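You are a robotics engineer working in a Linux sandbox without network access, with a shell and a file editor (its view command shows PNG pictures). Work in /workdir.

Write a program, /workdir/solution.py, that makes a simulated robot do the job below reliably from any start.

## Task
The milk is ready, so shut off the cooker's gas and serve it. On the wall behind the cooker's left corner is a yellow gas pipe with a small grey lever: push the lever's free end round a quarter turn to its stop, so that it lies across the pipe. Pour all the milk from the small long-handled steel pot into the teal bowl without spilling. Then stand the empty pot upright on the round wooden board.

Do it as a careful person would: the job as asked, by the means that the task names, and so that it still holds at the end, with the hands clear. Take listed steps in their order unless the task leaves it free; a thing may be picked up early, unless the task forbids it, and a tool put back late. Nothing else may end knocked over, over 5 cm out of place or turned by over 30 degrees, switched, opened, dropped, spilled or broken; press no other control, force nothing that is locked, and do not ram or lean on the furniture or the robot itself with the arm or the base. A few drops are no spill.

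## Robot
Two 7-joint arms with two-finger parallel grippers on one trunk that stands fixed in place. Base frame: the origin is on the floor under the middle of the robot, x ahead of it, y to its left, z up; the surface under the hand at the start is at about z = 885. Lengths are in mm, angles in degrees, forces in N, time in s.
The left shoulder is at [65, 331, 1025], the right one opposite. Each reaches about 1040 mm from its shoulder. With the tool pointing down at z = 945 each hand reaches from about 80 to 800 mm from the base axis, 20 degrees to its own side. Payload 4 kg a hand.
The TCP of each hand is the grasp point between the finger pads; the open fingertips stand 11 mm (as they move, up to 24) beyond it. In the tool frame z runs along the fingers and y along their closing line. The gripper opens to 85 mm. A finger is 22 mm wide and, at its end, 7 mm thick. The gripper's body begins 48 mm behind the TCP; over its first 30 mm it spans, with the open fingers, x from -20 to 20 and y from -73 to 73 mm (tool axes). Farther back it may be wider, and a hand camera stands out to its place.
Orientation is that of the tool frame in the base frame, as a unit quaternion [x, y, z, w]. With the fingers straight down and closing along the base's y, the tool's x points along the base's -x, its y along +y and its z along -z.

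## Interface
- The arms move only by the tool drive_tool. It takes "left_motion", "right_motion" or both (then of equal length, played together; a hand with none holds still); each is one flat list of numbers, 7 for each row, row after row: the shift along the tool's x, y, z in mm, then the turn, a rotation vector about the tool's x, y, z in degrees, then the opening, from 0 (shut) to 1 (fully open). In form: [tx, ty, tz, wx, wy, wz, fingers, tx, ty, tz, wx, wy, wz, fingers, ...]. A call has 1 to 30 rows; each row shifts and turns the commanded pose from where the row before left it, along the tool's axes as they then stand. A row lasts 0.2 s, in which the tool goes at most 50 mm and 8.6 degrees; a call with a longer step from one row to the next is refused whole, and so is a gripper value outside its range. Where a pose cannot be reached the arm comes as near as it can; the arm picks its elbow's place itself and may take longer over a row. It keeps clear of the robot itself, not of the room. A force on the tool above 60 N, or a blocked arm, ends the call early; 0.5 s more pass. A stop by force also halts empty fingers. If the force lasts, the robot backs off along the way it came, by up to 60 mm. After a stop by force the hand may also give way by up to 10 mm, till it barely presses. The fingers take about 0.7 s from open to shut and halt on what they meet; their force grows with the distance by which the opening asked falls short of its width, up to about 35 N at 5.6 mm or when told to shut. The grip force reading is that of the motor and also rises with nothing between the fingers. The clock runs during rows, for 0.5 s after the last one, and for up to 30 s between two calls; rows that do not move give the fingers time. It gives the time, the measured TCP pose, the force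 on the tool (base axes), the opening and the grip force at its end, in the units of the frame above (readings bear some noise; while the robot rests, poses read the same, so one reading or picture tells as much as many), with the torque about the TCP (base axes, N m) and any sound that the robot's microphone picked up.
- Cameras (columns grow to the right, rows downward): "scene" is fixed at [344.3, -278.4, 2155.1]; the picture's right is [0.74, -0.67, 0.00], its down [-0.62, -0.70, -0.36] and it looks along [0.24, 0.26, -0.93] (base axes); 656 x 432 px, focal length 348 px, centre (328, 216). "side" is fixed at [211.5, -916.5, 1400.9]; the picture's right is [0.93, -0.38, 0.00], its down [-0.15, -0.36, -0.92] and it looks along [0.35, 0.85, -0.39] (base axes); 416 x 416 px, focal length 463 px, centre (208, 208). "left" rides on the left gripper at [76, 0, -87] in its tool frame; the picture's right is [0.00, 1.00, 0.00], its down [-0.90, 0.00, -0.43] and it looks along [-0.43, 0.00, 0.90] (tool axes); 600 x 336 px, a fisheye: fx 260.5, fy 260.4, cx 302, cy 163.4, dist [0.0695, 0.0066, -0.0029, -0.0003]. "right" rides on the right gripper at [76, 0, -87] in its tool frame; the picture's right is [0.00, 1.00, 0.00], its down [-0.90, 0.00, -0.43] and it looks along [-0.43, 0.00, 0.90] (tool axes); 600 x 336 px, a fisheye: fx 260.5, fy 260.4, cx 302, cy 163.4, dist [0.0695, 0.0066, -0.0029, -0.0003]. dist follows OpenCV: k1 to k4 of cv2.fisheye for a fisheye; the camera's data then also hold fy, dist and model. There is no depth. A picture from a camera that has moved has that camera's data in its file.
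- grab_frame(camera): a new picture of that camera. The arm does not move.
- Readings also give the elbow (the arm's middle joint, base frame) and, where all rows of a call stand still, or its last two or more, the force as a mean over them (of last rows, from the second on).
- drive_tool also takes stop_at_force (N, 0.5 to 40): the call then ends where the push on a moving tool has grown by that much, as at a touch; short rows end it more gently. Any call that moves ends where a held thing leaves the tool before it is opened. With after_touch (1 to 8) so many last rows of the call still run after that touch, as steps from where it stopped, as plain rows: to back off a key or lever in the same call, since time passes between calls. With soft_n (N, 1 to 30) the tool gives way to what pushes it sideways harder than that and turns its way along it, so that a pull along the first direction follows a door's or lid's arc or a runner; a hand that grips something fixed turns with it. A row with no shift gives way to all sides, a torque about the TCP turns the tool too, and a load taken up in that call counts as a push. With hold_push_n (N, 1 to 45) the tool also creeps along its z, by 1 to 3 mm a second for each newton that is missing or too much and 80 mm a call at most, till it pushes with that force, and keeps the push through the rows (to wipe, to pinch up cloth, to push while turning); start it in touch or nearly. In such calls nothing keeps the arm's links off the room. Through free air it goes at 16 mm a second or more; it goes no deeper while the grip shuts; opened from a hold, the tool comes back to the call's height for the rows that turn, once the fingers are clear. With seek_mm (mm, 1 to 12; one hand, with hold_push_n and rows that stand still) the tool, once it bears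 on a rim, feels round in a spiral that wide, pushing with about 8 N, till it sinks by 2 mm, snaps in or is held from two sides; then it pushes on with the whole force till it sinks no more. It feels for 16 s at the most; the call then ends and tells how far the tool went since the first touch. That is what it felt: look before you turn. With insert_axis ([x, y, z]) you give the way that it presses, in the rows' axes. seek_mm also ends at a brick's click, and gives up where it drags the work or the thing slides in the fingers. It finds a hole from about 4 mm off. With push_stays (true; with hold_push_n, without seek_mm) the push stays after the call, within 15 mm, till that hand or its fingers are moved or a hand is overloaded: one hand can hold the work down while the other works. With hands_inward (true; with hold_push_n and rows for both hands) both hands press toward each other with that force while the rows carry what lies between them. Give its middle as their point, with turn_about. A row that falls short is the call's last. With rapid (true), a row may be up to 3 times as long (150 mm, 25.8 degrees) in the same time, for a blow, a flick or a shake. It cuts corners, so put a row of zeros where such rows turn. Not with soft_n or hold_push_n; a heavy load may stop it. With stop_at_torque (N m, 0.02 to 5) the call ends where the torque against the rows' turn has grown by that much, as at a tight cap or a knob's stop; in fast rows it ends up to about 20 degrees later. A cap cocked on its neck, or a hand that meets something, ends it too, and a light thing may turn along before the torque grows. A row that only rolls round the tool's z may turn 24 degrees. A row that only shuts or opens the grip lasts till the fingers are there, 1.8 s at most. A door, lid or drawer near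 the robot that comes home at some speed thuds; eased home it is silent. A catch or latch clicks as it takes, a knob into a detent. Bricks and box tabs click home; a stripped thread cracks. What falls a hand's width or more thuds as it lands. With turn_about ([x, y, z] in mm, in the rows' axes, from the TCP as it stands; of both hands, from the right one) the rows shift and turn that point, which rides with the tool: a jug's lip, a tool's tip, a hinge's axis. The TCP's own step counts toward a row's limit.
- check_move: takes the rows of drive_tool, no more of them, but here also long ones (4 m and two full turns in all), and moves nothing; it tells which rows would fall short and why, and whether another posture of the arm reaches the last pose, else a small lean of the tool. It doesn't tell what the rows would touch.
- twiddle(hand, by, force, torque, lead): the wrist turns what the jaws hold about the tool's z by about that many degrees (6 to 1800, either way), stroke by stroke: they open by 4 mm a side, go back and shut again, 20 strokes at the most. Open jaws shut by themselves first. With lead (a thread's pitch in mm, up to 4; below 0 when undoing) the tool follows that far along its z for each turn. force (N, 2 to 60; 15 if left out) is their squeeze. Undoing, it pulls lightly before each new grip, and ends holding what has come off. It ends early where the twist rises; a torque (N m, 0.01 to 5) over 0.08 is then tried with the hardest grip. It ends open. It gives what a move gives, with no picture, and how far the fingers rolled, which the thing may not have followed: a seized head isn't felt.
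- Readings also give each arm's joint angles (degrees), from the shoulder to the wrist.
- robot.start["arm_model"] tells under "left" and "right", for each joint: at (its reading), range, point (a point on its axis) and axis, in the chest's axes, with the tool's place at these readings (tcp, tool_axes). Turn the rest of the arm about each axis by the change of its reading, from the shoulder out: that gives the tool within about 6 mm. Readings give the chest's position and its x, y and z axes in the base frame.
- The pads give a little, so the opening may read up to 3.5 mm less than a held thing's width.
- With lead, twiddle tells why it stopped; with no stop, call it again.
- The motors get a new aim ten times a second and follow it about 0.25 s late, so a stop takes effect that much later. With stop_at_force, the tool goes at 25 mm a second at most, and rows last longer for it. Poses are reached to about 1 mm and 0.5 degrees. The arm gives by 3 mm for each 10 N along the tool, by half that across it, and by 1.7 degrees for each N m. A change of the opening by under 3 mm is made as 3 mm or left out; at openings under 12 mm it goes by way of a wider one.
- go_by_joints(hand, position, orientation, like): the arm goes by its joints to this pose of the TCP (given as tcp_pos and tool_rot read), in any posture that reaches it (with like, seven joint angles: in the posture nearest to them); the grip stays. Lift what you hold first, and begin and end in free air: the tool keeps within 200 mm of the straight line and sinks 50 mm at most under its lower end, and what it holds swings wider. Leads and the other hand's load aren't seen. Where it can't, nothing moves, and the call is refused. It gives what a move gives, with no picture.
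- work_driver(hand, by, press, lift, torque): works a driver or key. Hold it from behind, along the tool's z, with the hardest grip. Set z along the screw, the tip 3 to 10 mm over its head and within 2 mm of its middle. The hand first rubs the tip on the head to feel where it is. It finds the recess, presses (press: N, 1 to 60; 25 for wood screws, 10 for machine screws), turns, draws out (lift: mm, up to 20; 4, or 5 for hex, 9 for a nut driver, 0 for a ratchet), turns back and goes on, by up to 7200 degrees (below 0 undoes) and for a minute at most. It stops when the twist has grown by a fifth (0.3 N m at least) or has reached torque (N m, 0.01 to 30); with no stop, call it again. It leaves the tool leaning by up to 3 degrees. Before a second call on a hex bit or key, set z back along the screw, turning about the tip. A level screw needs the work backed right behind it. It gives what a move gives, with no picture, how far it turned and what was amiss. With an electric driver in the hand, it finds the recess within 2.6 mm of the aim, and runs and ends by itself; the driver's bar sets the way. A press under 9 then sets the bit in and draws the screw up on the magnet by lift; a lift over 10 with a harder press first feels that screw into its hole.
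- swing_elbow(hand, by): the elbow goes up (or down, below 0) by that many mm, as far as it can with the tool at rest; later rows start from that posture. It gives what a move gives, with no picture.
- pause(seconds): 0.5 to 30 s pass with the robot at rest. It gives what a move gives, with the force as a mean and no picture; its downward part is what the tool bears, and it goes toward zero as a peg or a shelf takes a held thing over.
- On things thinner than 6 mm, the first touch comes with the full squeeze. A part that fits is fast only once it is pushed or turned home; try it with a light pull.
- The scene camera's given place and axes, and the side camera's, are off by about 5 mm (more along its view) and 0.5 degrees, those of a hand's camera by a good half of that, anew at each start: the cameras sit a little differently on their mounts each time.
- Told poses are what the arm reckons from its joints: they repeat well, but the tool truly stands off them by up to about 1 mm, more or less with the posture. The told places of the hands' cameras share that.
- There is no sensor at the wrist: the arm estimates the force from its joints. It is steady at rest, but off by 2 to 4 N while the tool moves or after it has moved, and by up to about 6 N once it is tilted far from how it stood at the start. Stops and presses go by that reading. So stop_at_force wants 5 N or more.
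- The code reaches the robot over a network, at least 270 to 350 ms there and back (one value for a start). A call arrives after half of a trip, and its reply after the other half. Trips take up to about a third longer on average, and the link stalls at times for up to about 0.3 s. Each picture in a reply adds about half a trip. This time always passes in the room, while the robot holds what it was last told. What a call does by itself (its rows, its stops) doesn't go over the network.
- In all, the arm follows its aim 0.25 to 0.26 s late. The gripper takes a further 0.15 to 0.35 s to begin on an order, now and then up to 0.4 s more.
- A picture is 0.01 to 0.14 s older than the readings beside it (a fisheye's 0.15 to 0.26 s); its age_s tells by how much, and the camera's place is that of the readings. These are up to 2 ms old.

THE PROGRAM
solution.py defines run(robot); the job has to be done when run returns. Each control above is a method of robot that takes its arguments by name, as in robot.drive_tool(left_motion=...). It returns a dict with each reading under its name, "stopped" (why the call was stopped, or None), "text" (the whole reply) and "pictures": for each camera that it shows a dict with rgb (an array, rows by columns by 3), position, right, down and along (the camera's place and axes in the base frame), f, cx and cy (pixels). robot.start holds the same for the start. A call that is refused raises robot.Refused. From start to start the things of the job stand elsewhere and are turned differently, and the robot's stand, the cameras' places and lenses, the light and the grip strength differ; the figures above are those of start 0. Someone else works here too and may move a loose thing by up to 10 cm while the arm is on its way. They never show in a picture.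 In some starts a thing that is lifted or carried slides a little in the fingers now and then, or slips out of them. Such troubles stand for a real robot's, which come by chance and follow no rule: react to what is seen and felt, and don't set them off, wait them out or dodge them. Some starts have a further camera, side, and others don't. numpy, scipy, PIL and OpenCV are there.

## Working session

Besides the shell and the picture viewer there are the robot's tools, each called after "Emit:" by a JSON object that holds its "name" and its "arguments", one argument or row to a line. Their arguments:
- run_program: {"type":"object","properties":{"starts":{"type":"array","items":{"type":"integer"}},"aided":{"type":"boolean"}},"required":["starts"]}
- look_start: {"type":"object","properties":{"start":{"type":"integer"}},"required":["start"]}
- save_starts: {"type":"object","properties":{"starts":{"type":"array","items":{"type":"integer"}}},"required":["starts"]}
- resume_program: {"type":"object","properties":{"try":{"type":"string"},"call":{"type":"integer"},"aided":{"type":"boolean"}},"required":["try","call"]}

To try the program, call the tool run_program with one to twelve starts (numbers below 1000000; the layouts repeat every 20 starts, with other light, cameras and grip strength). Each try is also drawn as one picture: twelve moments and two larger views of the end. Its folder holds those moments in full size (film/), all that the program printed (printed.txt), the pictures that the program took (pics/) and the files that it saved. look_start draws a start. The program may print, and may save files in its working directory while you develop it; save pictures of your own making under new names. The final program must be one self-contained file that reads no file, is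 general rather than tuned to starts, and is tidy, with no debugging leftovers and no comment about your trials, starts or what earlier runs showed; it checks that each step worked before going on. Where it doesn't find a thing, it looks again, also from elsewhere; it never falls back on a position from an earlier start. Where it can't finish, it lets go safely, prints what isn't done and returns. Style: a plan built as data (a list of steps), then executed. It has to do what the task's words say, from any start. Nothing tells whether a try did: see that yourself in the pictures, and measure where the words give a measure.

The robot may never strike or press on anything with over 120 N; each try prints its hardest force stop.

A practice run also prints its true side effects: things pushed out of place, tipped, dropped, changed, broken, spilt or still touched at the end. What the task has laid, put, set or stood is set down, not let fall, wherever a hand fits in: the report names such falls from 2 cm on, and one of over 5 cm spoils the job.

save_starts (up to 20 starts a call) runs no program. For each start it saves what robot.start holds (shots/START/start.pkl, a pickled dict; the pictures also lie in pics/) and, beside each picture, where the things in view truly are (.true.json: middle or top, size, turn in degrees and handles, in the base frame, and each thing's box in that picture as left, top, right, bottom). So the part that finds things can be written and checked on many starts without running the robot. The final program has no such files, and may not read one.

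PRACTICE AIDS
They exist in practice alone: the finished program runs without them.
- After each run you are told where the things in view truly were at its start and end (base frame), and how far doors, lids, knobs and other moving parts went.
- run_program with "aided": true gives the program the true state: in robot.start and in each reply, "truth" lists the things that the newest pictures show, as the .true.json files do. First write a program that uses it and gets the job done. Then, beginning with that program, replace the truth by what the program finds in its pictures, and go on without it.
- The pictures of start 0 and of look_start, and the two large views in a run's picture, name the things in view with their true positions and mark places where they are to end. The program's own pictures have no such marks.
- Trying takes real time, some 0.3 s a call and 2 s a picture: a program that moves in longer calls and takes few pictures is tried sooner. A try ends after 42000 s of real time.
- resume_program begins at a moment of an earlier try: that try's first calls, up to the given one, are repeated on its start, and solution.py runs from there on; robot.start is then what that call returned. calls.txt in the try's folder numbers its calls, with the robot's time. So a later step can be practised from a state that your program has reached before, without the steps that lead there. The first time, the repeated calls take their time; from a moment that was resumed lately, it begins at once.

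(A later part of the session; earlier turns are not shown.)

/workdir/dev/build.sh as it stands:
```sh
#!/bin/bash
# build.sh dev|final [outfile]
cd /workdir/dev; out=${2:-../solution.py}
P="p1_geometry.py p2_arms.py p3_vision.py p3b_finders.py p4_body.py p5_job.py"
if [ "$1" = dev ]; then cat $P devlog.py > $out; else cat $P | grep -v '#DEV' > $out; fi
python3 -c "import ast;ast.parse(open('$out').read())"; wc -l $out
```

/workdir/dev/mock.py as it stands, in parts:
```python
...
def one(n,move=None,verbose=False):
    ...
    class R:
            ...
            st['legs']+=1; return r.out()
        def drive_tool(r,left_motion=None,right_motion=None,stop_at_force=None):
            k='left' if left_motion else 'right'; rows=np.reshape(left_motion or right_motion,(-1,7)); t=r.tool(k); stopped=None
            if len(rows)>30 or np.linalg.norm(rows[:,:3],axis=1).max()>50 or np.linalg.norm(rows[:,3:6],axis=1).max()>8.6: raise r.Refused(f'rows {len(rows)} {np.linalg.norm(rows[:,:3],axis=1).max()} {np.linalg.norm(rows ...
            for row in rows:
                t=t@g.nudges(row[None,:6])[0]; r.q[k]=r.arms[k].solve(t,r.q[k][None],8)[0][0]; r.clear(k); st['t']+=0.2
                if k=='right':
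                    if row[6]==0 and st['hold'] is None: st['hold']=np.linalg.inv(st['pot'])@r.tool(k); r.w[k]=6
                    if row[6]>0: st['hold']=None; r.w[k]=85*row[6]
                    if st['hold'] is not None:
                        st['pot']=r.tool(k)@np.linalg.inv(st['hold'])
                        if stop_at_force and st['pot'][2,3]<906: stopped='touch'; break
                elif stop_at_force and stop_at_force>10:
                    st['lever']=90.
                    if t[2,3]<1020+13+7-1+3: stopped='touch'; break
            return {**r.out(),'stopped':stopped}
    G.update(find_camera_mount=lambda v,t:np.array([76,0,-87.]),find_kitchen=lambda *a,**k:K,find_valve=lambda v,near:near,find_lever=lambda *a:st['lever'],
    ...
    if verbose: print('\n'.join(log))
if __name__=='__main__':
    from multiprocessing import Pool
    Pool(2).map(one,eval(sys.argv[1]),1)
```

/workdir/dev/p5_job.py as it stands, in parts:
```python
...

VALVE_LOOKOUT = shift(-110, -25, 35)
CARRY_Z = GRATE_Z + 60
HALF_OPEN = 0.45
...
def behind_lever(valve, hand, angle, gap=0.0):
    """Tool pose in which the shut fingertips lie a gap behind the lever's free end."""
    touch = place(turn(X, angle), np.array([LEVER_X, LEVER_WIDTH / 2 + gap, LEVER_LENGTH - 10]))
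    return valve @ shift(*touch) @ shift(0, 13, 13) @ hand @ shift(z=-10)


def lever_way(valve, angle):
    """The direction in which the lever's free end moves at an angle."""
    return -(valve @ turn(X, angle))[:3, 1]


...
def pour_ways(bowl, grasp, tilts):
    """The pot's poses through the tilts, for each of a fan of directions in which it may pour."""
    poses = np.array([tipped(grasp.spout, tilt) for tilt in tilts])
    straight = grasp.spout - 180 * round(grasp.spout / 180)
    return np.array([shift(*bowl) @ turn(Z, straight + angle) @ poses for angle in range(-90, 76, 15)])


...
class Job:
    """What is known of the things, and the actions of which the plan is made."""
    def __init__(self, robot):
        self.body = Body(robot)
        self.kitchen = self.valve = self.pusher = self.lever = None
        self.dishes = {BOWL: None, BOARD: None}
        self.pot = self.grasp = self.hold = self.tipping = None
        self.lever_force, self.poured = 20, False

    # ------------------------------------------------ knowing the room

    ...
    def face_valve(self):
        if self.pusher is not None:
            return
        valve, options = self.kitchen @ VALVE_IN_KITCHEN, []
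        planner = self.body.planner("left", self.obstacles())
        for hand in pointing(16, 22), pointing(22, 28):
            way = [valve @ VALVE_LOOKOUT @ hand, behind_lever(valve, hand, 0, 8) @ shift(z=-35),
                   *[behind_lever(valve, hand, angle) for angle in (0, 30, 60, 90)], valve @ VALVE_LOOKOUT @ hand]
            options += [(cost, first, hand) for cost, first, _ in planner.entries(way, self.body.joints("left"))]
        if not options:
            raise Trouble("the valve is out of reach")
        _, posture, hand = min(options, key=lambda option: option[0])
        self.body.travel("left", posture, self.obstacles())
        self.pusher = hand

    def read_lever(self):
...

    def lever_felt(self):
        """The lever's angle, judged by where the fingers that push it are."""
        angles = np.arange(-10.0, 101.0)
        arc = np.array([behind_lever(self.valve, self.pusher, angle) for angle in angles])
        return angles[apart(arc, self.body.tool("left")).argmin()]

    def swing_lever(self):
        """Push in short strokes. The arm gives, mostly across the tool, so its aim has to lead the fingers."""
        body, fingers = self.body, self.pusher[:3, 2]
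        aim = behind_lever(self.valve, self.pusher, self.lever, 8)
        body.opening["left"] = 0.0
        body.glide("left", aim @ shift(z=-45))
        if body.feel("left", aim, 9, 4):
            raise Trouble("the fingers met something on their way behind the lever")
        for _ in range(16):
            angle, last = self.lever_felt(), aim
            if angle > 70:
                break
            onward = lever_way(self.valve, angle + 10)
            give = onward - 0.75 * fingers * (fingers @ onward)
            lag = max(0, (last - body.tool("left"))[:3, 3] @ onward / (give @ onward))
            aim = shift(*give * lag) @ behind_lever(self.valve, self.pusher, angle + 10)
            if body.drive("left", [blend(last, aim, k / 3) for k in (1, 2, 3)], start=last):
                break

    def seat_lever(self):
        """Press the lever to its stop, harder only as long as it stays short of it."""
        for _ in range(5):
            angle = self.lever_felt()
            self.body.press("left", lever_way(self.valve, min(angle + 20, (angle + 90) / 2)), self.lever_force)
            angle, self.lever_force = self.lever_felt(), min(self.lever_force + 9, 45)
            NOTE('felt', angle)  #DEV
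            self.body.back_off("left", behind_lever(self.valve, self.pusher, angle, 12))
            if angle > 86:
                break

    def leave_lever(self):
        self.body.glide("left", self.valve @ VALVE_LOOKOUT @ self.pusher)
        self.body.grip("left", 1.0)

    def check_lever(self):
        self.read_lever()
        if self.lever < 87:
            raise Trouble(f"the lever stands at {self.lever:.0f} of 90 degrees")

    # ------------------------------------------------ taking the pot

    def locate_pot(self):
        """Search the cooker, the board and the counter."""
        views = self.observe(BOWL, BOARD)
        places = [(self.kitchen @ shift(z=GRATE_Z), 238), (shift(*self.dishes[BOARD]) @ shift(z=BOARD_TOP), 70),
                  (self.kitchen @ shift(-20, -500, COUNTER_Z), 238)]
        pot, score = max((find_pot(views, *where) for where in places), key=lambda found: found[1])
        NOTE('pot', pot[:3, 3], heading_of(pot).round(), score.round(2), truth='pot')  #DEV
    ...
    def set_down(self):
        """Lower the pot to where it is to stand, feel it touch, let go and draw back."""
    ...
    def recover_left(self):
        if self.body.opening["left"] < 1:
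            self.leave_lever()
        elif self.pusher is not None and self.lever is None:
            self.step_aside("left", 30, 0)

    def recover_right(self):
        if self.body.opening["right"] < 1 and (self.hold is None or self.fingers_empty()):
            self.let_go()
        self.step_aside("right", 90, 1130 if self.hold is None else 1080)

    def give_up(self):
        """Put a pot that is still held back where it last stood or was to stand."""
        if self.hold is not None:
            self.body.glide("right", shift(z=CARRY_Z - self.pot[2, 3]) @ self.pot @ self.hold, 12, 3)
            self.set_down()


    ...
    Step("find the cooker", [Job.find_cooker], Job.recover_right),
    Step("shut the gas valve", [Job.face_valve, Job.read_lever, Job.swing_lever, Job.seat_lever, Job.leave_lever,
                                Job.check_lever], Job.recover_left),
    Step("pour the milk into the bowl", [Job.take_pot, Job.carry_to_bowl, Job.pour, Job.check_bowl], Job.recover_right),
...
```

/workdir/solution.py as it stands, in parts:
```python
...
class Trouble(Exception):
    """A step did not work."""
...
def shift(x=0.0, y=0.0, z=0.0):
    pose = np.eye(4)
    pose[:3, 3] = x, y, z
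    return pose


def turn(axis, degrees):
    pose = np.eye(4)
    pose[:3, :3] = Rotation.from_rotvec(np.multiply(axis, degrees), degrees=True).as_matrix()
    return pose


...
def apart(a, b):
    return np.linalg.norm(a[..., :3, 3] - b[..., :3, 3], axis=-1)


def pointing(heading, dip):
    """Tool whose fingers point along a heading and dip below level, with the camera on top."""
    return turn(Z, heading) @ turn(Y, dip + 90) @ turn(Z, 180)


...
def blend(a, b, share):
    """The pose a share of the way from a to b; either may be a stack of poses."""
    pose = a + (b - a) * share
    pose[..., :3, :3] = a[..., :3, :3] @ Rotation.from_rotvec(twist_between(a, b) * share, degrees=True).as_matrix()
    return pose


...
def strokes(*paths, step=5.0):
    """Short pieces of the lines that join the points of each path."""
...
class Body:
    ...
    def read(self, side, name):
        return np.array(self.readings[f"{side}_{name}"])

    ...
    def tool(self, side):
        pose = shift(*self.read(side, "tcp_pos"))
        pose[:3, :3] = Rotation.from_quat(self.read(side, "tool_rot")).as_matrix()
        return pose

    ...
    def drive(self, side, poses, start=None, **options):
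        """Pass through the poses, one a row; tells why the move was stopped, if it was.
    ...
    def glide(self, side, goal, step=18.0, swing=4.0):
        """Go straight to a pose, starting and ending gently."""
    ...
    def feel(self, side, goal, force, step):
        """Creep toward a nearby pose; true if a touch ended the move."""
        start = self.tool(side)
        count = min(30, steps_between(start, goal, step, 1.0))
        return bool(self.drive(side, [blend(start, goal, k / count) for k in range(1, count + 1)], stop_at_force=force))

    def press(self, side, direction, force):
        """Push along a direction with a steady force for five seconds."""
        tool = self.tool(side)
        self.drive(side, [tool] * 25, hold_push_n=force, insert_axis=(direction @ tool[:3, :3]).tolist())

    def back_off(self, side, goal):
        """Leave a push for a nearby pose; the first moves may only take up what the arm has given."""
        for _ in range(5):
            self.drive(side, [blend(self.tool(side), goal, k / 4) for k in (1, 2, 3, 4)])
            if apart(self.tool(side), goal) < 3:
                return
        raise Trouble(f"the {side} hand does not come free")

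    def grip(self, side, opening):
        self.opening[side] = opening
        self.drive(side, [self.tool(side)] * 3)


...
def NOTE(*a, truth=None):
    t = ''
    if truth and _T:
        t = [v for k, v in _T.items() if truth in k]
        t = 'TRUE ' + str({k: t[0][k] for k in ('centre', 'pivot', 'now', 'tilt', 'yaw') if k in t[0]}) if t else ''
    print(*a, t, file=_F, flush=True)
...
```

```bash
cd /workdir/dev; python3 - <<'EOF'
p=open('p5_job.py').read()
old=p[p.index("    def lever_felt(self):"):p.index("    # ------------------------------------------------ taking the pot")]
new='''    def lever_felt(self):
        """The lever's angle, judged by where the fingers that push it are."""
        angles = np.arange(-10.0, 101.0)
        arc = np.array([behind_lever(self.valve, self.pusher, angle) for angle in angles])
        return angles[apart(arc, self.body.tool("left")).argmin()]

    def reach_lever(self):
        ready = behind_lever(self.valve, self.pusher, self.lever, 8)
        self.body.opening["left"] = 0.0
        self.body.glide("left", ready @ shift(z=-45))
        if self.body.feel("left", ready, 9, 4):
            raise Trouble("the fingers met something on their way behind the lever")
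        return ready

    def leave_lever(self):
        NOTE('felt', self.lever_felt())  #DEV
        self.body.back_off("left", behind_lever(self.valve, self.pusher, self.lever_felt(), 12))
        self.draw_back()
        self.read_lever()

    def draw_back(self):
        self.body.glide("left", self.valve @ VALVE_LOOKOUT @ self.pusher)
        self.body.grip("left", 1.0)

    def swing_lever(self):
        """Push in short strokes. The arm gives, mostly across the tool, so its aim has to lead the fingers."""
        aim, fingers = self.reach_lever(), self.pusher[:3, 2]
        for _ in range(16):
            angle, last = self.lever_felt(), aim
            onward = lever_way(self.valve, angle + 10)
            give = onward - 0.75 * fingers * (fingers @ onward)
            lag = max(0, (last - self.body.tool("left"))[:3, 3] @ onward / (give @ onward))
            aim = shift(*give * lag) @ behind_lever(self.valve, self.pusher, angle + 10)
            if self.body.drive("left", [blend(last, aim, k / 3) for k in (1, 2, 3)], start=last) or angle > 85:
                break
        self.leave_lever()

    def seat_lever(self):
        """Press home a lever that was too stiff for the strokes."""
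        if self.lever < LEVER_SHUT:
            self.reach_lever()
            self.body.press("left", lever_way(self.valve, np.clip(65, self.lever + 3, self.lever + 20)), 45)
            self.leave_lever()

    def check_lever(self):
        if self.lever < LEVER_SHUT:
            raise Trouble(f"the lever stands at {self.lever:.0f} of 90 degrees")

'''
p=p.replace(old,new)
p=p.replace("        self.lever_force, self.poured = 20, False\n\n","        self.poured = False\n\n")
p=p.replace("""            self.leave_lever()
        elif""","""            self.draw_back()
        elif""")
p=p.replace("""[Job.face_valve, Job.read_lever, Job.swing_lever, Job.seat_lever, Job.leave_lever,
                                Job.check_lever], Job.recover_left),""","""[Job.face_valve, Job.read_lever, Job.swing_lever, Job.seat_lever, Job.check_lever], Job.recover_left),""")
p=p.replace("""VALVE_LOOKOUT = shift(-110, -25, 35)
""","""# The left hand is rolled a little, so that the same corner of its shut fingers bears on the lever up to the stop.
PUSHERS = [pointing(16, 22) @ turn(Z, 18), pointing(22, 28) @ turn(Z, 22)]
FINGER_CORNER = np.array([-13.4, 12.5, 11.5])
VALVE_LOOKOUT = shift(-110, -25, 35)
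LEVER_SHUT = 87.5

""")
p=p.replace("""    return valve @ shift(*touch) @ shift(0, 13, 13) @ hand @ shift(z=-10)""","""    return valve @ shift(*touch) @ hand @ shift(*-FINGER_CORNER)""")
p=p.replace("for hand in pointing(16, 22), pointing(22, 28):","for hand in PUSHERS:")
open('p5_job.py','w').write(p)
EOF
./build.sh dev; cd ..; python3 - <<'EOF'
exec(open('solution.py').read().split("_F = open")[0])
np.set_printoptions(precision=2,suppress=True)
for h in PUSHERS+[pointing(16,22)]:
    print(h[:3,:3].T, 'corner', h[:3,:3]@FINGER_CORNER, 'underside slope', np.degrees(np.arctan2(-h[1,0],h[2,0])))
EOF
echo "PLAN[2:]=[]" >> solution.py
```

```text
1125 ../solution.py
[[ 0.43 -0.2   0.88]
 [ 0.15 -0.95 -0.29]
 [ 0.89  0.26 -0.37]] corner [  6.4   -6.22 -19.71] underside slope 12.707490925872417
[[ 0.54 -0.18  0.82]
 [ 0.18 -0.93 -0.33]
 [ 0.82  0.33 -0.47]] corner [  4.43  -5.3  -20.5 ] underside slope 12.68509247629291
[[ 0.36  0.1   0.93]
 [ 0.28 -0.96  0.  ]
 [ 0.89  0.26 -0.37]] corner [  8.87 -10.46 -16.73] underside slope -6.354544893433524
```

```bash
cd /workdir/dev; sed -i 's/behind_lever(self.valve, self.pusher, self.lever, 8)/behind_lever(self.valve, self.pusher, self.lever, 11)/; s/behind_lever(valve, hand, 0, 8) @ shift(z=-35)/behind_lever(valve, hand, 0, 11) @ shift(z=-35)/' p5_job.py; ./build.sh dev; echo "PLAN[2:]=[]" >> ../solution.py
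```

```text
1125 ../solution.py
```

Emit:
{"name": "run_program", "arguments": {
  "starts": [37,13],
  "aided": true
}}

```text
start 37: the program ran to its end; ended at 79 s after 41 calls; force stops 0; side effects: none; picture: runs/022_start37/film.png
truly, at the start (base frame, mm): cooker gas valve middle [878.0, 560.0, 1035.0], turned to 90.0 degrees (shut 0.0, open 90.0); small pot middle [735.0, 10.0, 948.0], turned 0.0 degrees; bowl middle [461.0, -414.0, 922.0], turned 100.0 degrees; round serving board middle [696.0, -214.0, 898.0], turned 106.0 degrees; french door lever middle [270.0, 626.0, 930.0], turned to -0.0 degrees (shut 0.0, open 40.0); front right burner knob middle [340.0, -50.0, 815.0], turned to 0.0 degrees (shut 0.0, open 160.0); ignition button middle [347.0, 20.0, 815.0], slid to -0.0 (shut 0.0, open 4.0); right french door middle [544.0, 655.0, 972.0], turned to 96.0 degrees (shut 0.0, open 100.0); back right burner knob middle [340.0, 115.0, 815.0], turned to 0.0 degrees (shut 0.0, open 160.0)
truly, at the end (base frame, mm): cooker gas valve middle [878.0, 545.0, 1020.0], turned to -0.0 degrees (shut 0.0, open 90.0); small pot middle [735.0, 10.0, 948.0], turned 0.0 degrees; bowl middle [461.0, -414.0, 922.0], turned 100.0 degrees; round serving board middle [696.0, -214.0, 898.0], turned 106.0 degrees; right french door middle [544.0, 655.0, 972.0], turned to 96.0 degrees (shut 0.0, open 100.0); kettle lid middle [507.0, 293.0, 1022.0], turned 80.0 degrees; stove kettle middle [505.0, 280.0, 1002.0], turned 80.0 degrees; front right burner knob middle [340.0, -50.0, 815.0], turned to 0.0 degrees (shut 0.0, open 160.0); ignition button middle [347.0, 20.0, 815.0], slid to -0.0 (shut 0.0, open 4.0); back right burner knob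 middle [340.0, 115.0, 815.0], turned to 0.0 degrees (shut 0.0, open 160.0)
truly, parts that move: cooker gas valve turns from 0 (shut) to 90 (open) degrees: 90 at the start, -0 to 90 on the way, -0 at the end; french door lever turns from 0 (shut) to 40 (open) degrees: -0 at the start, -0 to -0 on the way, -0 at the end; front right burner knob turns from 0 (shut) to 160 (open) degrees: 0 at the start, 0 to 0 on the way, 0 at the end; ignition button slides from 0 (shut) to 4 (open) mm: -0 at the start, -0 to -0 on the way, -0 at the end; right french door turns from 0 (shut) to 100 (open) degrees: 96 at the start, 96 to 96 on the way, 96 at the end; back right burner knob turns from 0 (shut) to 160 (open) degrees: 0 at the start, 0 to 0 on the way, 0 at the end
done: find the cooker
done: shut the gas valve

start 13: the program ran to its end; ended at 53 s after 31 calls; force stops 0; side effects: none; picture: runs/022_start13/film.png
truly, at the start (base frame, mm): cooker gas valve middle [778.0, 460.0, 1035.0], turned to 90.0 degrees (shut 0.0, open 90.0); small pot middle [635.0, -90.0, 948.0], turned 0.0 degrees; bowl middle [274.0, -330.0, 922.0], turned -90.0 degrees; round serving board middle [462.0, -394.0, 898.0], turned 170.0 degrees; kettle lid middle [407.0, 193.0, 1022.0], turned 80.0 degrees; stove kettle middle [405.0, 180.0, 1002.0], turned 80.0 degrees; front left burner knob middle [240.0, 180.0, 815.0], turned to 0.0 degrees (shut 0.0, open 160.0); back left burner knob middle [240.0, 110.0, 815.0], turned to 0.0 degrees (shut 0.0, open 160.0); ignition button middle [246.0, -80.0, 815.0], slid to -0.0 (shut 0.0, open 4.0); front right burner knob middle [240.0, -150.0, 815.0], turned to 0.0 degrees (shut 0.0, open 160.0); oven knob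 middle [240.0, 265.0, 815.0], turned to 0.0 degrees (shut 0.0, open 210.0); back right burner knob middle [240.0, 15.0, 815.0], turned to 0.0 degrees (shut 0.0, open 160.0)
truly, at the end (base frame, mm): cooker gas valve middle [778.0, 445.0, 1020.0], turned to -0.0 degrees (shut 0.0, open 90.0); small pot middle [635.0, -90.0, 948.0], turned 0.0 degrees; bowl middle [274.0, -330.0, 922.0], turned -90.0 degrees; round serving board middle [462.0, -394.0, 898.0], turned 170.0 degrees; right french door middle [444.0, 555.0, 972.0], turned to 96.0 degrees (shut 0.0, open 100.0); kettle lid middle [407.0, 193.0, 1022.0], turned 80.0 degrees; stove kettle middle [405.0, 180.0, 1002.0], turned 80.0 degrees; ignition button middle [246.0, -80.0, 815.0], slid to -0.0 (shut 0.0, open 4.0); front right burner knob middle [240.0, -150.0, 815.0], turned to 0.0 degrees (shut 0.0, open 160.0); back right burner knob middle [240.0, 15.0, 815.0], turned to 0.0 degrees (shut 0.0, open 160.0)
truly, parts that move: cooker gas valve turns from 0 (shut) to 90 (open) degrees: 90 at the start, -0 to 90 on the way, -0 at the end; front left burner knob turns from 0 (shut) to 160 (open) degrees: 0 at the start, 0 to 0 on the way, 0 at the end; back left burner knob turns from 0 (shut) to 160 (open) degrees: 0 at the start, 0 to 0 on the way, 0 at the end; ignition button slides from 0 (shut) to 4 (open) mm: -0 at the start, -0 to -0 on the way, -0 at the end; front right burner knob turns from 0 (shut) to 160 (open) degrees: 0 at the start, 0 to 0 on the way, 0 at the end; oven knob turns from 0 (shut) to 210 (open) degrees: 0 at the start, 0 to 0 on the way, 0 at the end; back right burner knob turns from 0 (shut) to 160 (open) degrees: 0 at the start, 0 to 0 on the way, 0 at the end;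 right french door turns from 0 (shut) to 100 (open) degrees: 96 at the start, 96 to 96 on the way, 96 at the end
done: find the cooker
done: shut the gas valve
```

```bash
cd /workdir; for n in 37 13; do awk '/>> read_lever/{f=1} />> take_pot/{exit} f' runs/022_start$n/log.txt | cut -c1-170 | sed 's/stops so far: [0-9]*//; s/q\[[^]]*\]//'; echo; done
```

```text
>> read_lever 
  look left 2 
valve [ 894.6  559.  1020.3] 1.0 TRUE {'centre': [878.0, 560.0, 1035.0], 'pivot': [896.0, 560.0, 1020.0], 'now': 90.0}
>> swing_lever 
  31 l drive6 p[ 829.  567. 1117.]  dp[-0.4  0.  -0.3] F[0.8 0.2 1.1] w0.0 
  35 l drive12 p[ 866.  582. 1095.]  dp[ 0.2  0.2 -0.8] F[-1.6 -0.6  1.3] w0.0 
  36 l drive3 p[ 866.  578. 1095.]  dp[-0.8  6.9 -0.5] F[-0.2  4.9  0.4] w0.0 
  38 l drive3 p[ 865.  578. 1095.]  dp[-2.4 16.2  0.5] F[ 0.4 11.7  1.5] w0.0 
  39 l drive3 p[ 865.  578. 1096.]  dp[-4.4 25.2  2.2] F[ 0.3 19.3  2.4] w0.0 
  41 l drive3 p[ 865.  571. 1096.]  dp[-6.2 28.6  4.6] F[-3.2 22.4  3.6] w0.0 
  42 l drive3 p[ 865.  561. 1096.]  dp[-5.8 27.1  7.3] F[-2.2 21.   4.5] w0.0 
  44 l drive3 p[ 865.  553. 1094.]  dp[-3.8 26.9 10.6] F[-0.5 20.4  8.3] w0.0 
  45 l drive3 p[ 864.  544. 1090.]  dp[-2.5 24.9 13.4] F[ 2.9 20.  11.6] w0.0 
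  46 l drive3 p[ 864.  536. 1087.]  dp[-0.7 23.1 16.8] F[ 5.8 19.6 13.1] w0.0 
  48 l drive3 p[ 864.  530. 1083.]  dp[ 0.9 22.5 20.8] F[ 7.7 18.4 16.2] w0.0 
  49 l drive3 p[ 864.  525. 1078.]  dp[ 2.3 20.6 23.9] F[ 9.7 17.8 17.8] w0.0 
  51 l drive3 p[ 864.  519. 1072.]  dp[ 3.6 17.6 26.2] F[ 9.  13.5 19.5] w0.0 
  52 l drive3 p[ 864.  515. 1065.]  dp[ 5.2 13.4 28.7] F[12.2 11.4 21.4] w0.0 
  54 l drive3 p[ 864.  512. 1059.]  dp[ 7.2  9.5 33.1] F[0.4 0.3 0.3] w0.0  stopped in row 3 (left hand): the arm was blocked
felt 78.0 
  56 l drive4 p[ 866.  515. 1071.]  dp[0.2 0.3 0.2] F[-0.4 -0.8  1. ] w0.0  
  58 l drive6 p[ 784.  535. 1054.]  dp[-0.4  0.5 -0.9] F[ 0.4 -1.   0.5] w0.0  
  60 l drive3 p[ 784.  535. 1055.]  dp[ 0.4 -0.2  0.2] F[ 0.4 -0.7  0.9] w84.8  
  look left 3 
valve [ 894.4  559.4 1020.4] 73.0 TRUE {'centre': [878.0, 545.0, 1024.0], 'pivot': [896.0, 560.0, 1020.0], 'now': 15.7}
>> seat_lever 
  63 l drive5 p[ 829.  503. 1096.]  dp[0.5 0.3 0.6] F[-0.5  0.2  1.4] w0.0  
  66 l drive12 p[ 865.  517. 1074.]  dp[-0.7 -0.3 -0.6] F[ 1.2  0.  -0.2] w0.0  
  72 l drive25 p[ 871.  508. 1043.]  dp[  5.6  -9.6 -30.6] F[-0.1 -0.3  1.9] w0.0  stopped in row 25 (left hand): the arm was
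felt 95.0 
  74 l drive4 p[ 866.  509. 1054.]  dp[ 0.5  0.6 -0.7] F[ 1.1  1.1 -0.2] w0.0  
  76 l drive6 p[ 784.  535. 1055.]  dp[-0.7  0.2  0. ] F[ 0.  -2.   0.6] w0.0  
  78 l drive3 p[ 784.  535. 1055.]  dp[ 0.3 -0.1  0. ] F[ 0.1 -1.7  0.3] w85.3  
  look left 4 
valve [ 894.4  559.3 1020.4] 89.0 TRUE {'centre': [878.0, 545.0, 1020.0], 'pivot': [896.0, 560.0, 1020.0], 'now': -0.0}
>> check_lever 

>> read_lever 
  look left 2 
valve [ 797.4  459.  1019.1] -0.5 TRUE {'centre': [778.0, 460.0, 1035.0], 'pivot': [796.0, 460.0, 1020.0], 'now': 90.0}
>> swing_lever 
  20 l drive6 p[ 731.  468. 1116.]  dp[-0.7  0.1 -0. ] F[-0.2  0.2  4.4] w0.0 
  24 l drive12 p[ 769.  483. 1094.]  dp[-0.1  0.6 -0.1] F[-1.   0.   5.1] w0.0 
  25 l drive3 p[ 769.  478. 1095.]  dp[-0.4  7.   0.2] F[-0.6  7.1  4.3] w0.0 
  26 l drive3 p[ 768.  478. 1095.]  dp[-1.8 17.2  1.2] F[ 0.  16.9  4. ] w0.0 
  28 l drive3 p[ 768.  478. 1095.]  dp[-3.9 27.   3.1] F[-2.3 25.2  4.9] w0.0 
  30 l drive3 p[ 768.  468. 1095.]  dp[-6.2 27.7  5.6] F[-5.9 25.8  7.2] w0.0 
  31 l drive3 p[ 768.  459. 1095.]  dp[-4.7 27.6  8.8] F[-5.1 25.7 11.6] w0.0 
  32 l drive3 p[ 768.  450. 1092.]  dp[-3.3 25.7 11.6] F[-1.9 24.7 13.7] w0.0 
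  34 l drive3 p[ 768.  441. 1089.]  dp[-1.2 23.6 14.8] F[-1.1 22.8 17.4] w0.0 
  35 l drive3 p[ 768.  435. 1086.]  dp[ 0.1 23.6 18.9] F[ 3.1 21.6 22.4] w0.0 
  37 l drive3 p[ 768.  427. 1080.]  dp[ 1.6 21.  21.2] F[ 2.8 18.9 26. ] w0.0 
  38 l drive3 p[ 768.  421. 1073.]  dp[ 3.4 17.4 23.6] F[ 5.8 16.4 28.4] w0.0 
  40 l drive3 p[ 768.  415. 1065.]  dp[ 5.  13.  25.6] F[ 7.4 11.5 32.2] w0.0 
  41 l drive3 p[ 768.  411. 1058.]  dp[ 6.4  8.6 28.1] F[ 8.7  6.5 32.5] w0.0 
  43 l drive3 p[ 768.  410. 1053.]  dp[ 8.2  5.  32.6] F[ 9.6  3.6 37.1] w0.0 
  44 l drive3 p[ 767.  408. 1045.]  dp[10.3  0.7 34.7] F[10.7  0.3 38.4] w0.0 
  46 l drive3 p[ 768.  408. 1044.]  dp[13.1 -4.4 43.3] F[-0.8  0.2  7.1] w0.0  stopped in row 3 (left hand): the arm was bloc
felt 92.0 
  48 l drive4 p[ 769.  409. 1056.]  dp[-0.1  0.5 -0.9] F[0.9 1.6 4.1] w0.0  
  50 l drive6 p[ 686.  434. 1055.]  dp[-1.1 -0.   0.6] F[1.4 0.7 4.5] w0.0  
  52 l drive3 p[ 687.  434. 1054.]  dp[ 0.4 -0.2 -0.3] F[1.1 0.7 4.4] w85.1  
  look left 3 
valve [ 797.3  459.2 1019.2] 90.5 TRUE {'centre': [778.0, 445.0, 1020.0], 'pivot': [796.0, 460.0, 1020.0], 'now': -0.0}
>> seat_lever 
>> check_lever 
```

```bash
cd /workdir/dev; python3 - <<'EOF'
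p=open('p5_job.py').read()
old=p[p.index("    def give_up(self):"):]
new='''    def put_back(self):
        """Stand a pot that is still held where it last stood or was to stand."""
        if self.hold is not None:
            self.body.glide("right", shift(z=CARRY_Z - self.pot[2, 3]) @ self.pot @ self.hold, 12, 3)
            self.set_down()
            self.recover_right()


# A step whose actions fail is tried again after each of its remedies.
Step = namedtuple("Step", "aim actions remedies")
LOOK_AGAIN, TAKE_AFRESH = [Job.recover_right], [Job.recover_right, Job.put_back]
PLAN = [
    Step("find the cooker", [Job.find_cooker], [LOOK_AGAIN] * 5),
    Step("shut the gas valve", [Job.face_valve, Job.read_lever, Job.swing_lever, Job.seat_lever, Job.check_lever],
         [[Job.recover_left]] * 5),
    Step("pour the milk into the bowl", [Job.take_pot, Job.carry_to_bowl, Job.pour, Job.check_bowl],
         [LOOK_AGAIN, TAKE_AFRESH] * 3),
    Step("stand the pot on the board", [Job.take_pot, Job.carry_to_board, Job.set_down, Job.check_pot],
         [LOOK_AGAIN, TAKE_AFRESH] * 3),
]


def attempt(job, actions):
    """Do the actions in turn; true if all of them worked."""
    try:
        for action in actions:
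            NOTE('>>', action.__name__)  #DEV
            action(job)
    except Trouble as trouble:
        print(f"  trouble: {trouble}")
        NOTE('TROUBLE', trouble)  #DEV
        return False
    return True


def run(robot):
    job = Job(robot)
    for number, step in enumerate(PLAN):
        for remedy in step.remedies:
            if attempt(job, step.actions):
                print(f"done: {step.aim}")
                break
            attempt(job, remedy)
        else:
            attempt(job, [Job.put_back])
            print("not done: " + "; ".join(left.aim for left in PLAN[number:]))
            return
'''
p=p.replace(old,new)
p=p.replace("for angle in range(-90, 76, 15)","for angle in range(-90, 81, 10)")
open('p5_job.py','w').write(p)
m=open('mock.py').read()
m=m.replace("stop_at_force=None):","stop_at_force=None,**kw):")
m=m.replace("""                elif stop_at_force and stop_at_force>10:
                    st['lever']=90.
                    if t[2,3]<1020+13+7-1+3: stopped='touch'; break
""","""                elif row[6]==0 and t[2,3]<1050 and t[0,3]>K[0,3]+230: st['lever']=90.
                if k=='right' and st['hold'] is not None and st.get('later'): st.pop('later')(dish,st,g,K)
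""")
m=m.replace("""if __name__=='__main__':
    from multiprocessing import Pool
    Pool(2).map(one,eval(sys.argv[1]),1)""","""def moved(n):
    rng=np.random.default_rng(n+int(os.environ.get('SEED',0)))
    def later(dish,st,g,K):
        name=os.environ.get('WHAT','bowl'); other='board' if name=='bowl' else 'bowl'
        for _ in range(999):
            a=rng.uniform(0,6.283); d=rng.uniform(60,100)*np.array([np.cos(a),np.sin(a),0]); p=dish[name]+d; k=p-K[:3,3]
            if -215<k[0]<110 and -640<k[1]<-360 and np.linalg.norm(p-dish[other])>160:
                dish[name]=p; print(n,'moved',name,d.round()); return
    one(n,lambda dish,st,g,K: st.update(later=later))
if __name__=='__main__':
    from multiprocessing import Pool
    Pool(2).map(moved if len(sys.argv)>2 else one,eval(sys.argv[1]),1)""")
open('mock.py','w').write(m)
EOF
./build.sh dev; time python3 mock.py 'range(0,40)' | sort -n | cut -c1-200
```

```text
1130 ../solution.py
0 14s legs 22 clear L27 R40 grasp -65 55.0 1418.0 [ 29.  47. -45.  52.  66.  86. -84.] [1130.0, 1199.0] []
1 13s legs 21 clear L27 R48 grasp -65 55.0 1400.0 [ 43.  35.   2.  63.  32.  67. -71.] [1111.0, 1187.0] []
2 14s legs 22 clear L27 R38 grasp -65 55.0 1418.0 [ 18.  52. -60.  51.  78.  89. -80.] [1108.0, 1203.0] []
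3 14s legs 23 clear L27 R64 grasp -65 55.0 1474.0 [ 18.  52. -60.  51.  78.  89. -80.] [1142.0, 1288.0] []
4 13s legs 18 clear L27 R33 grasp -65 55.0 1518.0 [ 18.  40. -55.  71.  67.  85. -93.] [1223.0, 1193.0] []
5 13s legs 23 clear L27 R67 grasp -65 55.0 1447.0 [ 22.  47. -44.  51.  65.  82. -77.] [1139.0, 1278.0] []
6 13s legs 22 clear L27 R43 grasp -65 55.0 1344.0 [ 24.  46. -39.  51.  61.  80. -76.] [1050.0, 1296.0] []
7 12s legs 19 clear L27 R49 grasp -65 55.0 1437.0 [ 37.  38. -26.  62.  51.  78. -86.] [1144.0, 1254.0] []
8 14s legs 21 clear L27 R62 grasp -65 55.0 1337.0 [ 17.  49. -45.  47.  65.  80. -70.] [1042.0, 1210.0] []
9 14s legs 21 clear L27 R55 grasp -65 55.0 1321.0 [ 41.  44.  22.  49.  11.  65. -50.] [1033.0, 1225.0] []
10 13s legs 25 clear L27 R67 grasp -65 55.0 1436.0 [ 19.  44. -53.  62.  69.  85. -86.] [1131.0, 1220.0] []
11 15s legs 23 clear L27 R67 grasp -65 55.0 1420.0 [  16.   49.  -66.   62. -101.  -92.   91.] [1101.0, 1228.0] []
12 14s legs 21 clear L27 R51 grasp -65 55.0 1461.0 [ 42.  35.   0.  63.  33.  67. -71.] [1174.0, 1218.0] []
13 14s legs 18 clear L27 R39 grasp -65 55.0 1585.0 [ 33.  32. -23.  72.  48.  72. -85.] [1293.0, 1380.0] []
14 14s legs 21 clear L27 R57 grasp -65 55.0 1489.0 [ 39.  42. -17.  53.  45.  77. -77.] [1195.0, 1258.0] []
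15 14s legs 24 clear L27 R67 grasp -65 55.0 1364.0 [ 22.  47. -44.  51.  65.  82. -77.] [1072.0, 1208.0] []
16 19s legs 25 clear L20 R67 grasp -65 55.0 1243.0 [ -4.  51. -59.  53.  73.  76. -62.] [941.0, 1208.0] []
17 12s legs 13 clear L27 R52 grasp 65 55.0 1811.0 [ 42.  30.  31.  76. -22.  43.  12.] [1493.0, 1302.0] []
18 15s legs 18 clear L27 R56 grasp -65 55.0 1342.0 [ 33.  32. -23.  72.  48.  72. -84.] [1054.0, 1213.0] []
19 14s legs 18 clear L27 R56 grasp -65 55.0 1337.0 [ 44.  30.  -4.  72.  37.  67. -78.] [1016.0, 1184.0] []
20 13s legs 21 clear L27 R40 grasp -65 55.0 1417.0 [ 29.  47. -45.  52.  66.  86. -84.] [1131.0, 1199.0] []
21 14s legs 17 clear L27 R48 grasp -65 55.0 1400.0 [ 43.  35.   2.  64.  32.  67. -71.] [1112.0, 1187.0] []
22 14s legs 23 clear L27 R38 grasp -65 55.0 1417.0 [ 18.  52. -60.  51.  78.  89. -80.] [1108.0, 1203.0] []
23 13s legs 22 clear L27 R67 grasp -65 55.0 1450.0 [ 22.  47. -44.  51.  65.  82. -77.] [1143.0, 1292.0] []
24 14s legs 18 clear L27 R33 grasp -65 55.0 1517.0 [ 18.  40. -56.  71.  68.  85. -93.] [1224.0, 1193.0] []
25 14s legs 25 clear L27 R57 grasp -65 55.0 1469.0 [ 18.  52. -60.  51.  78.  89. -80.] [1140.0, 1275.0] []
26 13s legs 22 clear L27 R43 grasp -65 55.0 1344.0 [ 24.  46. -39.  51.  61.  80. -76.] [1050.0, 1296.0] []
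27 13s legs 19 clear L27 R49 grasp -65 55.0 1469.0 [ 35.  38. -29.  62.  53.  79. -87.] [1173.0, 1253.0] []
28 17s legs 22 clear L27 R67 grasp -65 55.0 1332.0 [ 15.  51. -53.  47.  72.  83. -72.] [1035.0, 1209.0] []
29 15s legs 22 clear L27 R55 grasp -65 55.0 1318.0 [ 34.  43.   6.  49.  24.  67. -56.] [1048.0, 1223.0] []
30 13s legs 24 clear L27 R50 grasp -65 55.0 1368.0 [ 43.  35.   2.  64.  32.  67. -71.] [1080.0, 1226.0] []
31 14s legs 19 clear L27 R67 grasp -65 55.0 1401.0 [ 17.  46. -59.  62.  73.  88. -87.] [1098.0, 1202.0] []
32 13s legs 17 clear L27 R66 grasp -65 55.0 1380.0 [ 33.  37. -17.  63.  45.  71. -77.] [1091.0, 1199.0] []
33 13s legs 18 clear L27 R39 grasp -65 55.0 1587.0 [ 33.  32. -23.  72.  48.  72. -85.] [1294.0, 1380.0] []
34 13s legs 17 clear L27 R57 grasp -65 55.0 1489.0 [ 39.  42. -17.  53.  45.  77. -77.] [1195.0, 1258.0] []
35 14s legs 24 clear L27 R58 grasp -65 55.0 1395.0 [ 18.  52. -60.  51.  78.  89. -80.] [1076.0, 1208.0] []
36 17s legs 26 clear L20 R67 grasp -65 55.0 1234.0 [ -4.  51. -59.  53.  73.  76. -62.] [941.0, 1208.0] []
37 13s legs 17 clear L27 R44 grasp 65 55.0 1825.0 [ 44.  30.  33.  76. -24.  44.  13.] [1496.0, 1298.0] []
38 13s legs 18 clear L27 R56 grasp -65 55.0 1343.0 [ 33.  32. -23.  72.  48.  72. -84.] [1054.0, 1213.0] []
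39 13s legs 18 clear L27 R67 grasp -65 55.0 1337.0 [ 33.  32. -23.  72.  48.  72. -85.] [1049.0, 1180.0] []
real	4m38.568s
user	8m45.976s
sys	0m22.319s
```

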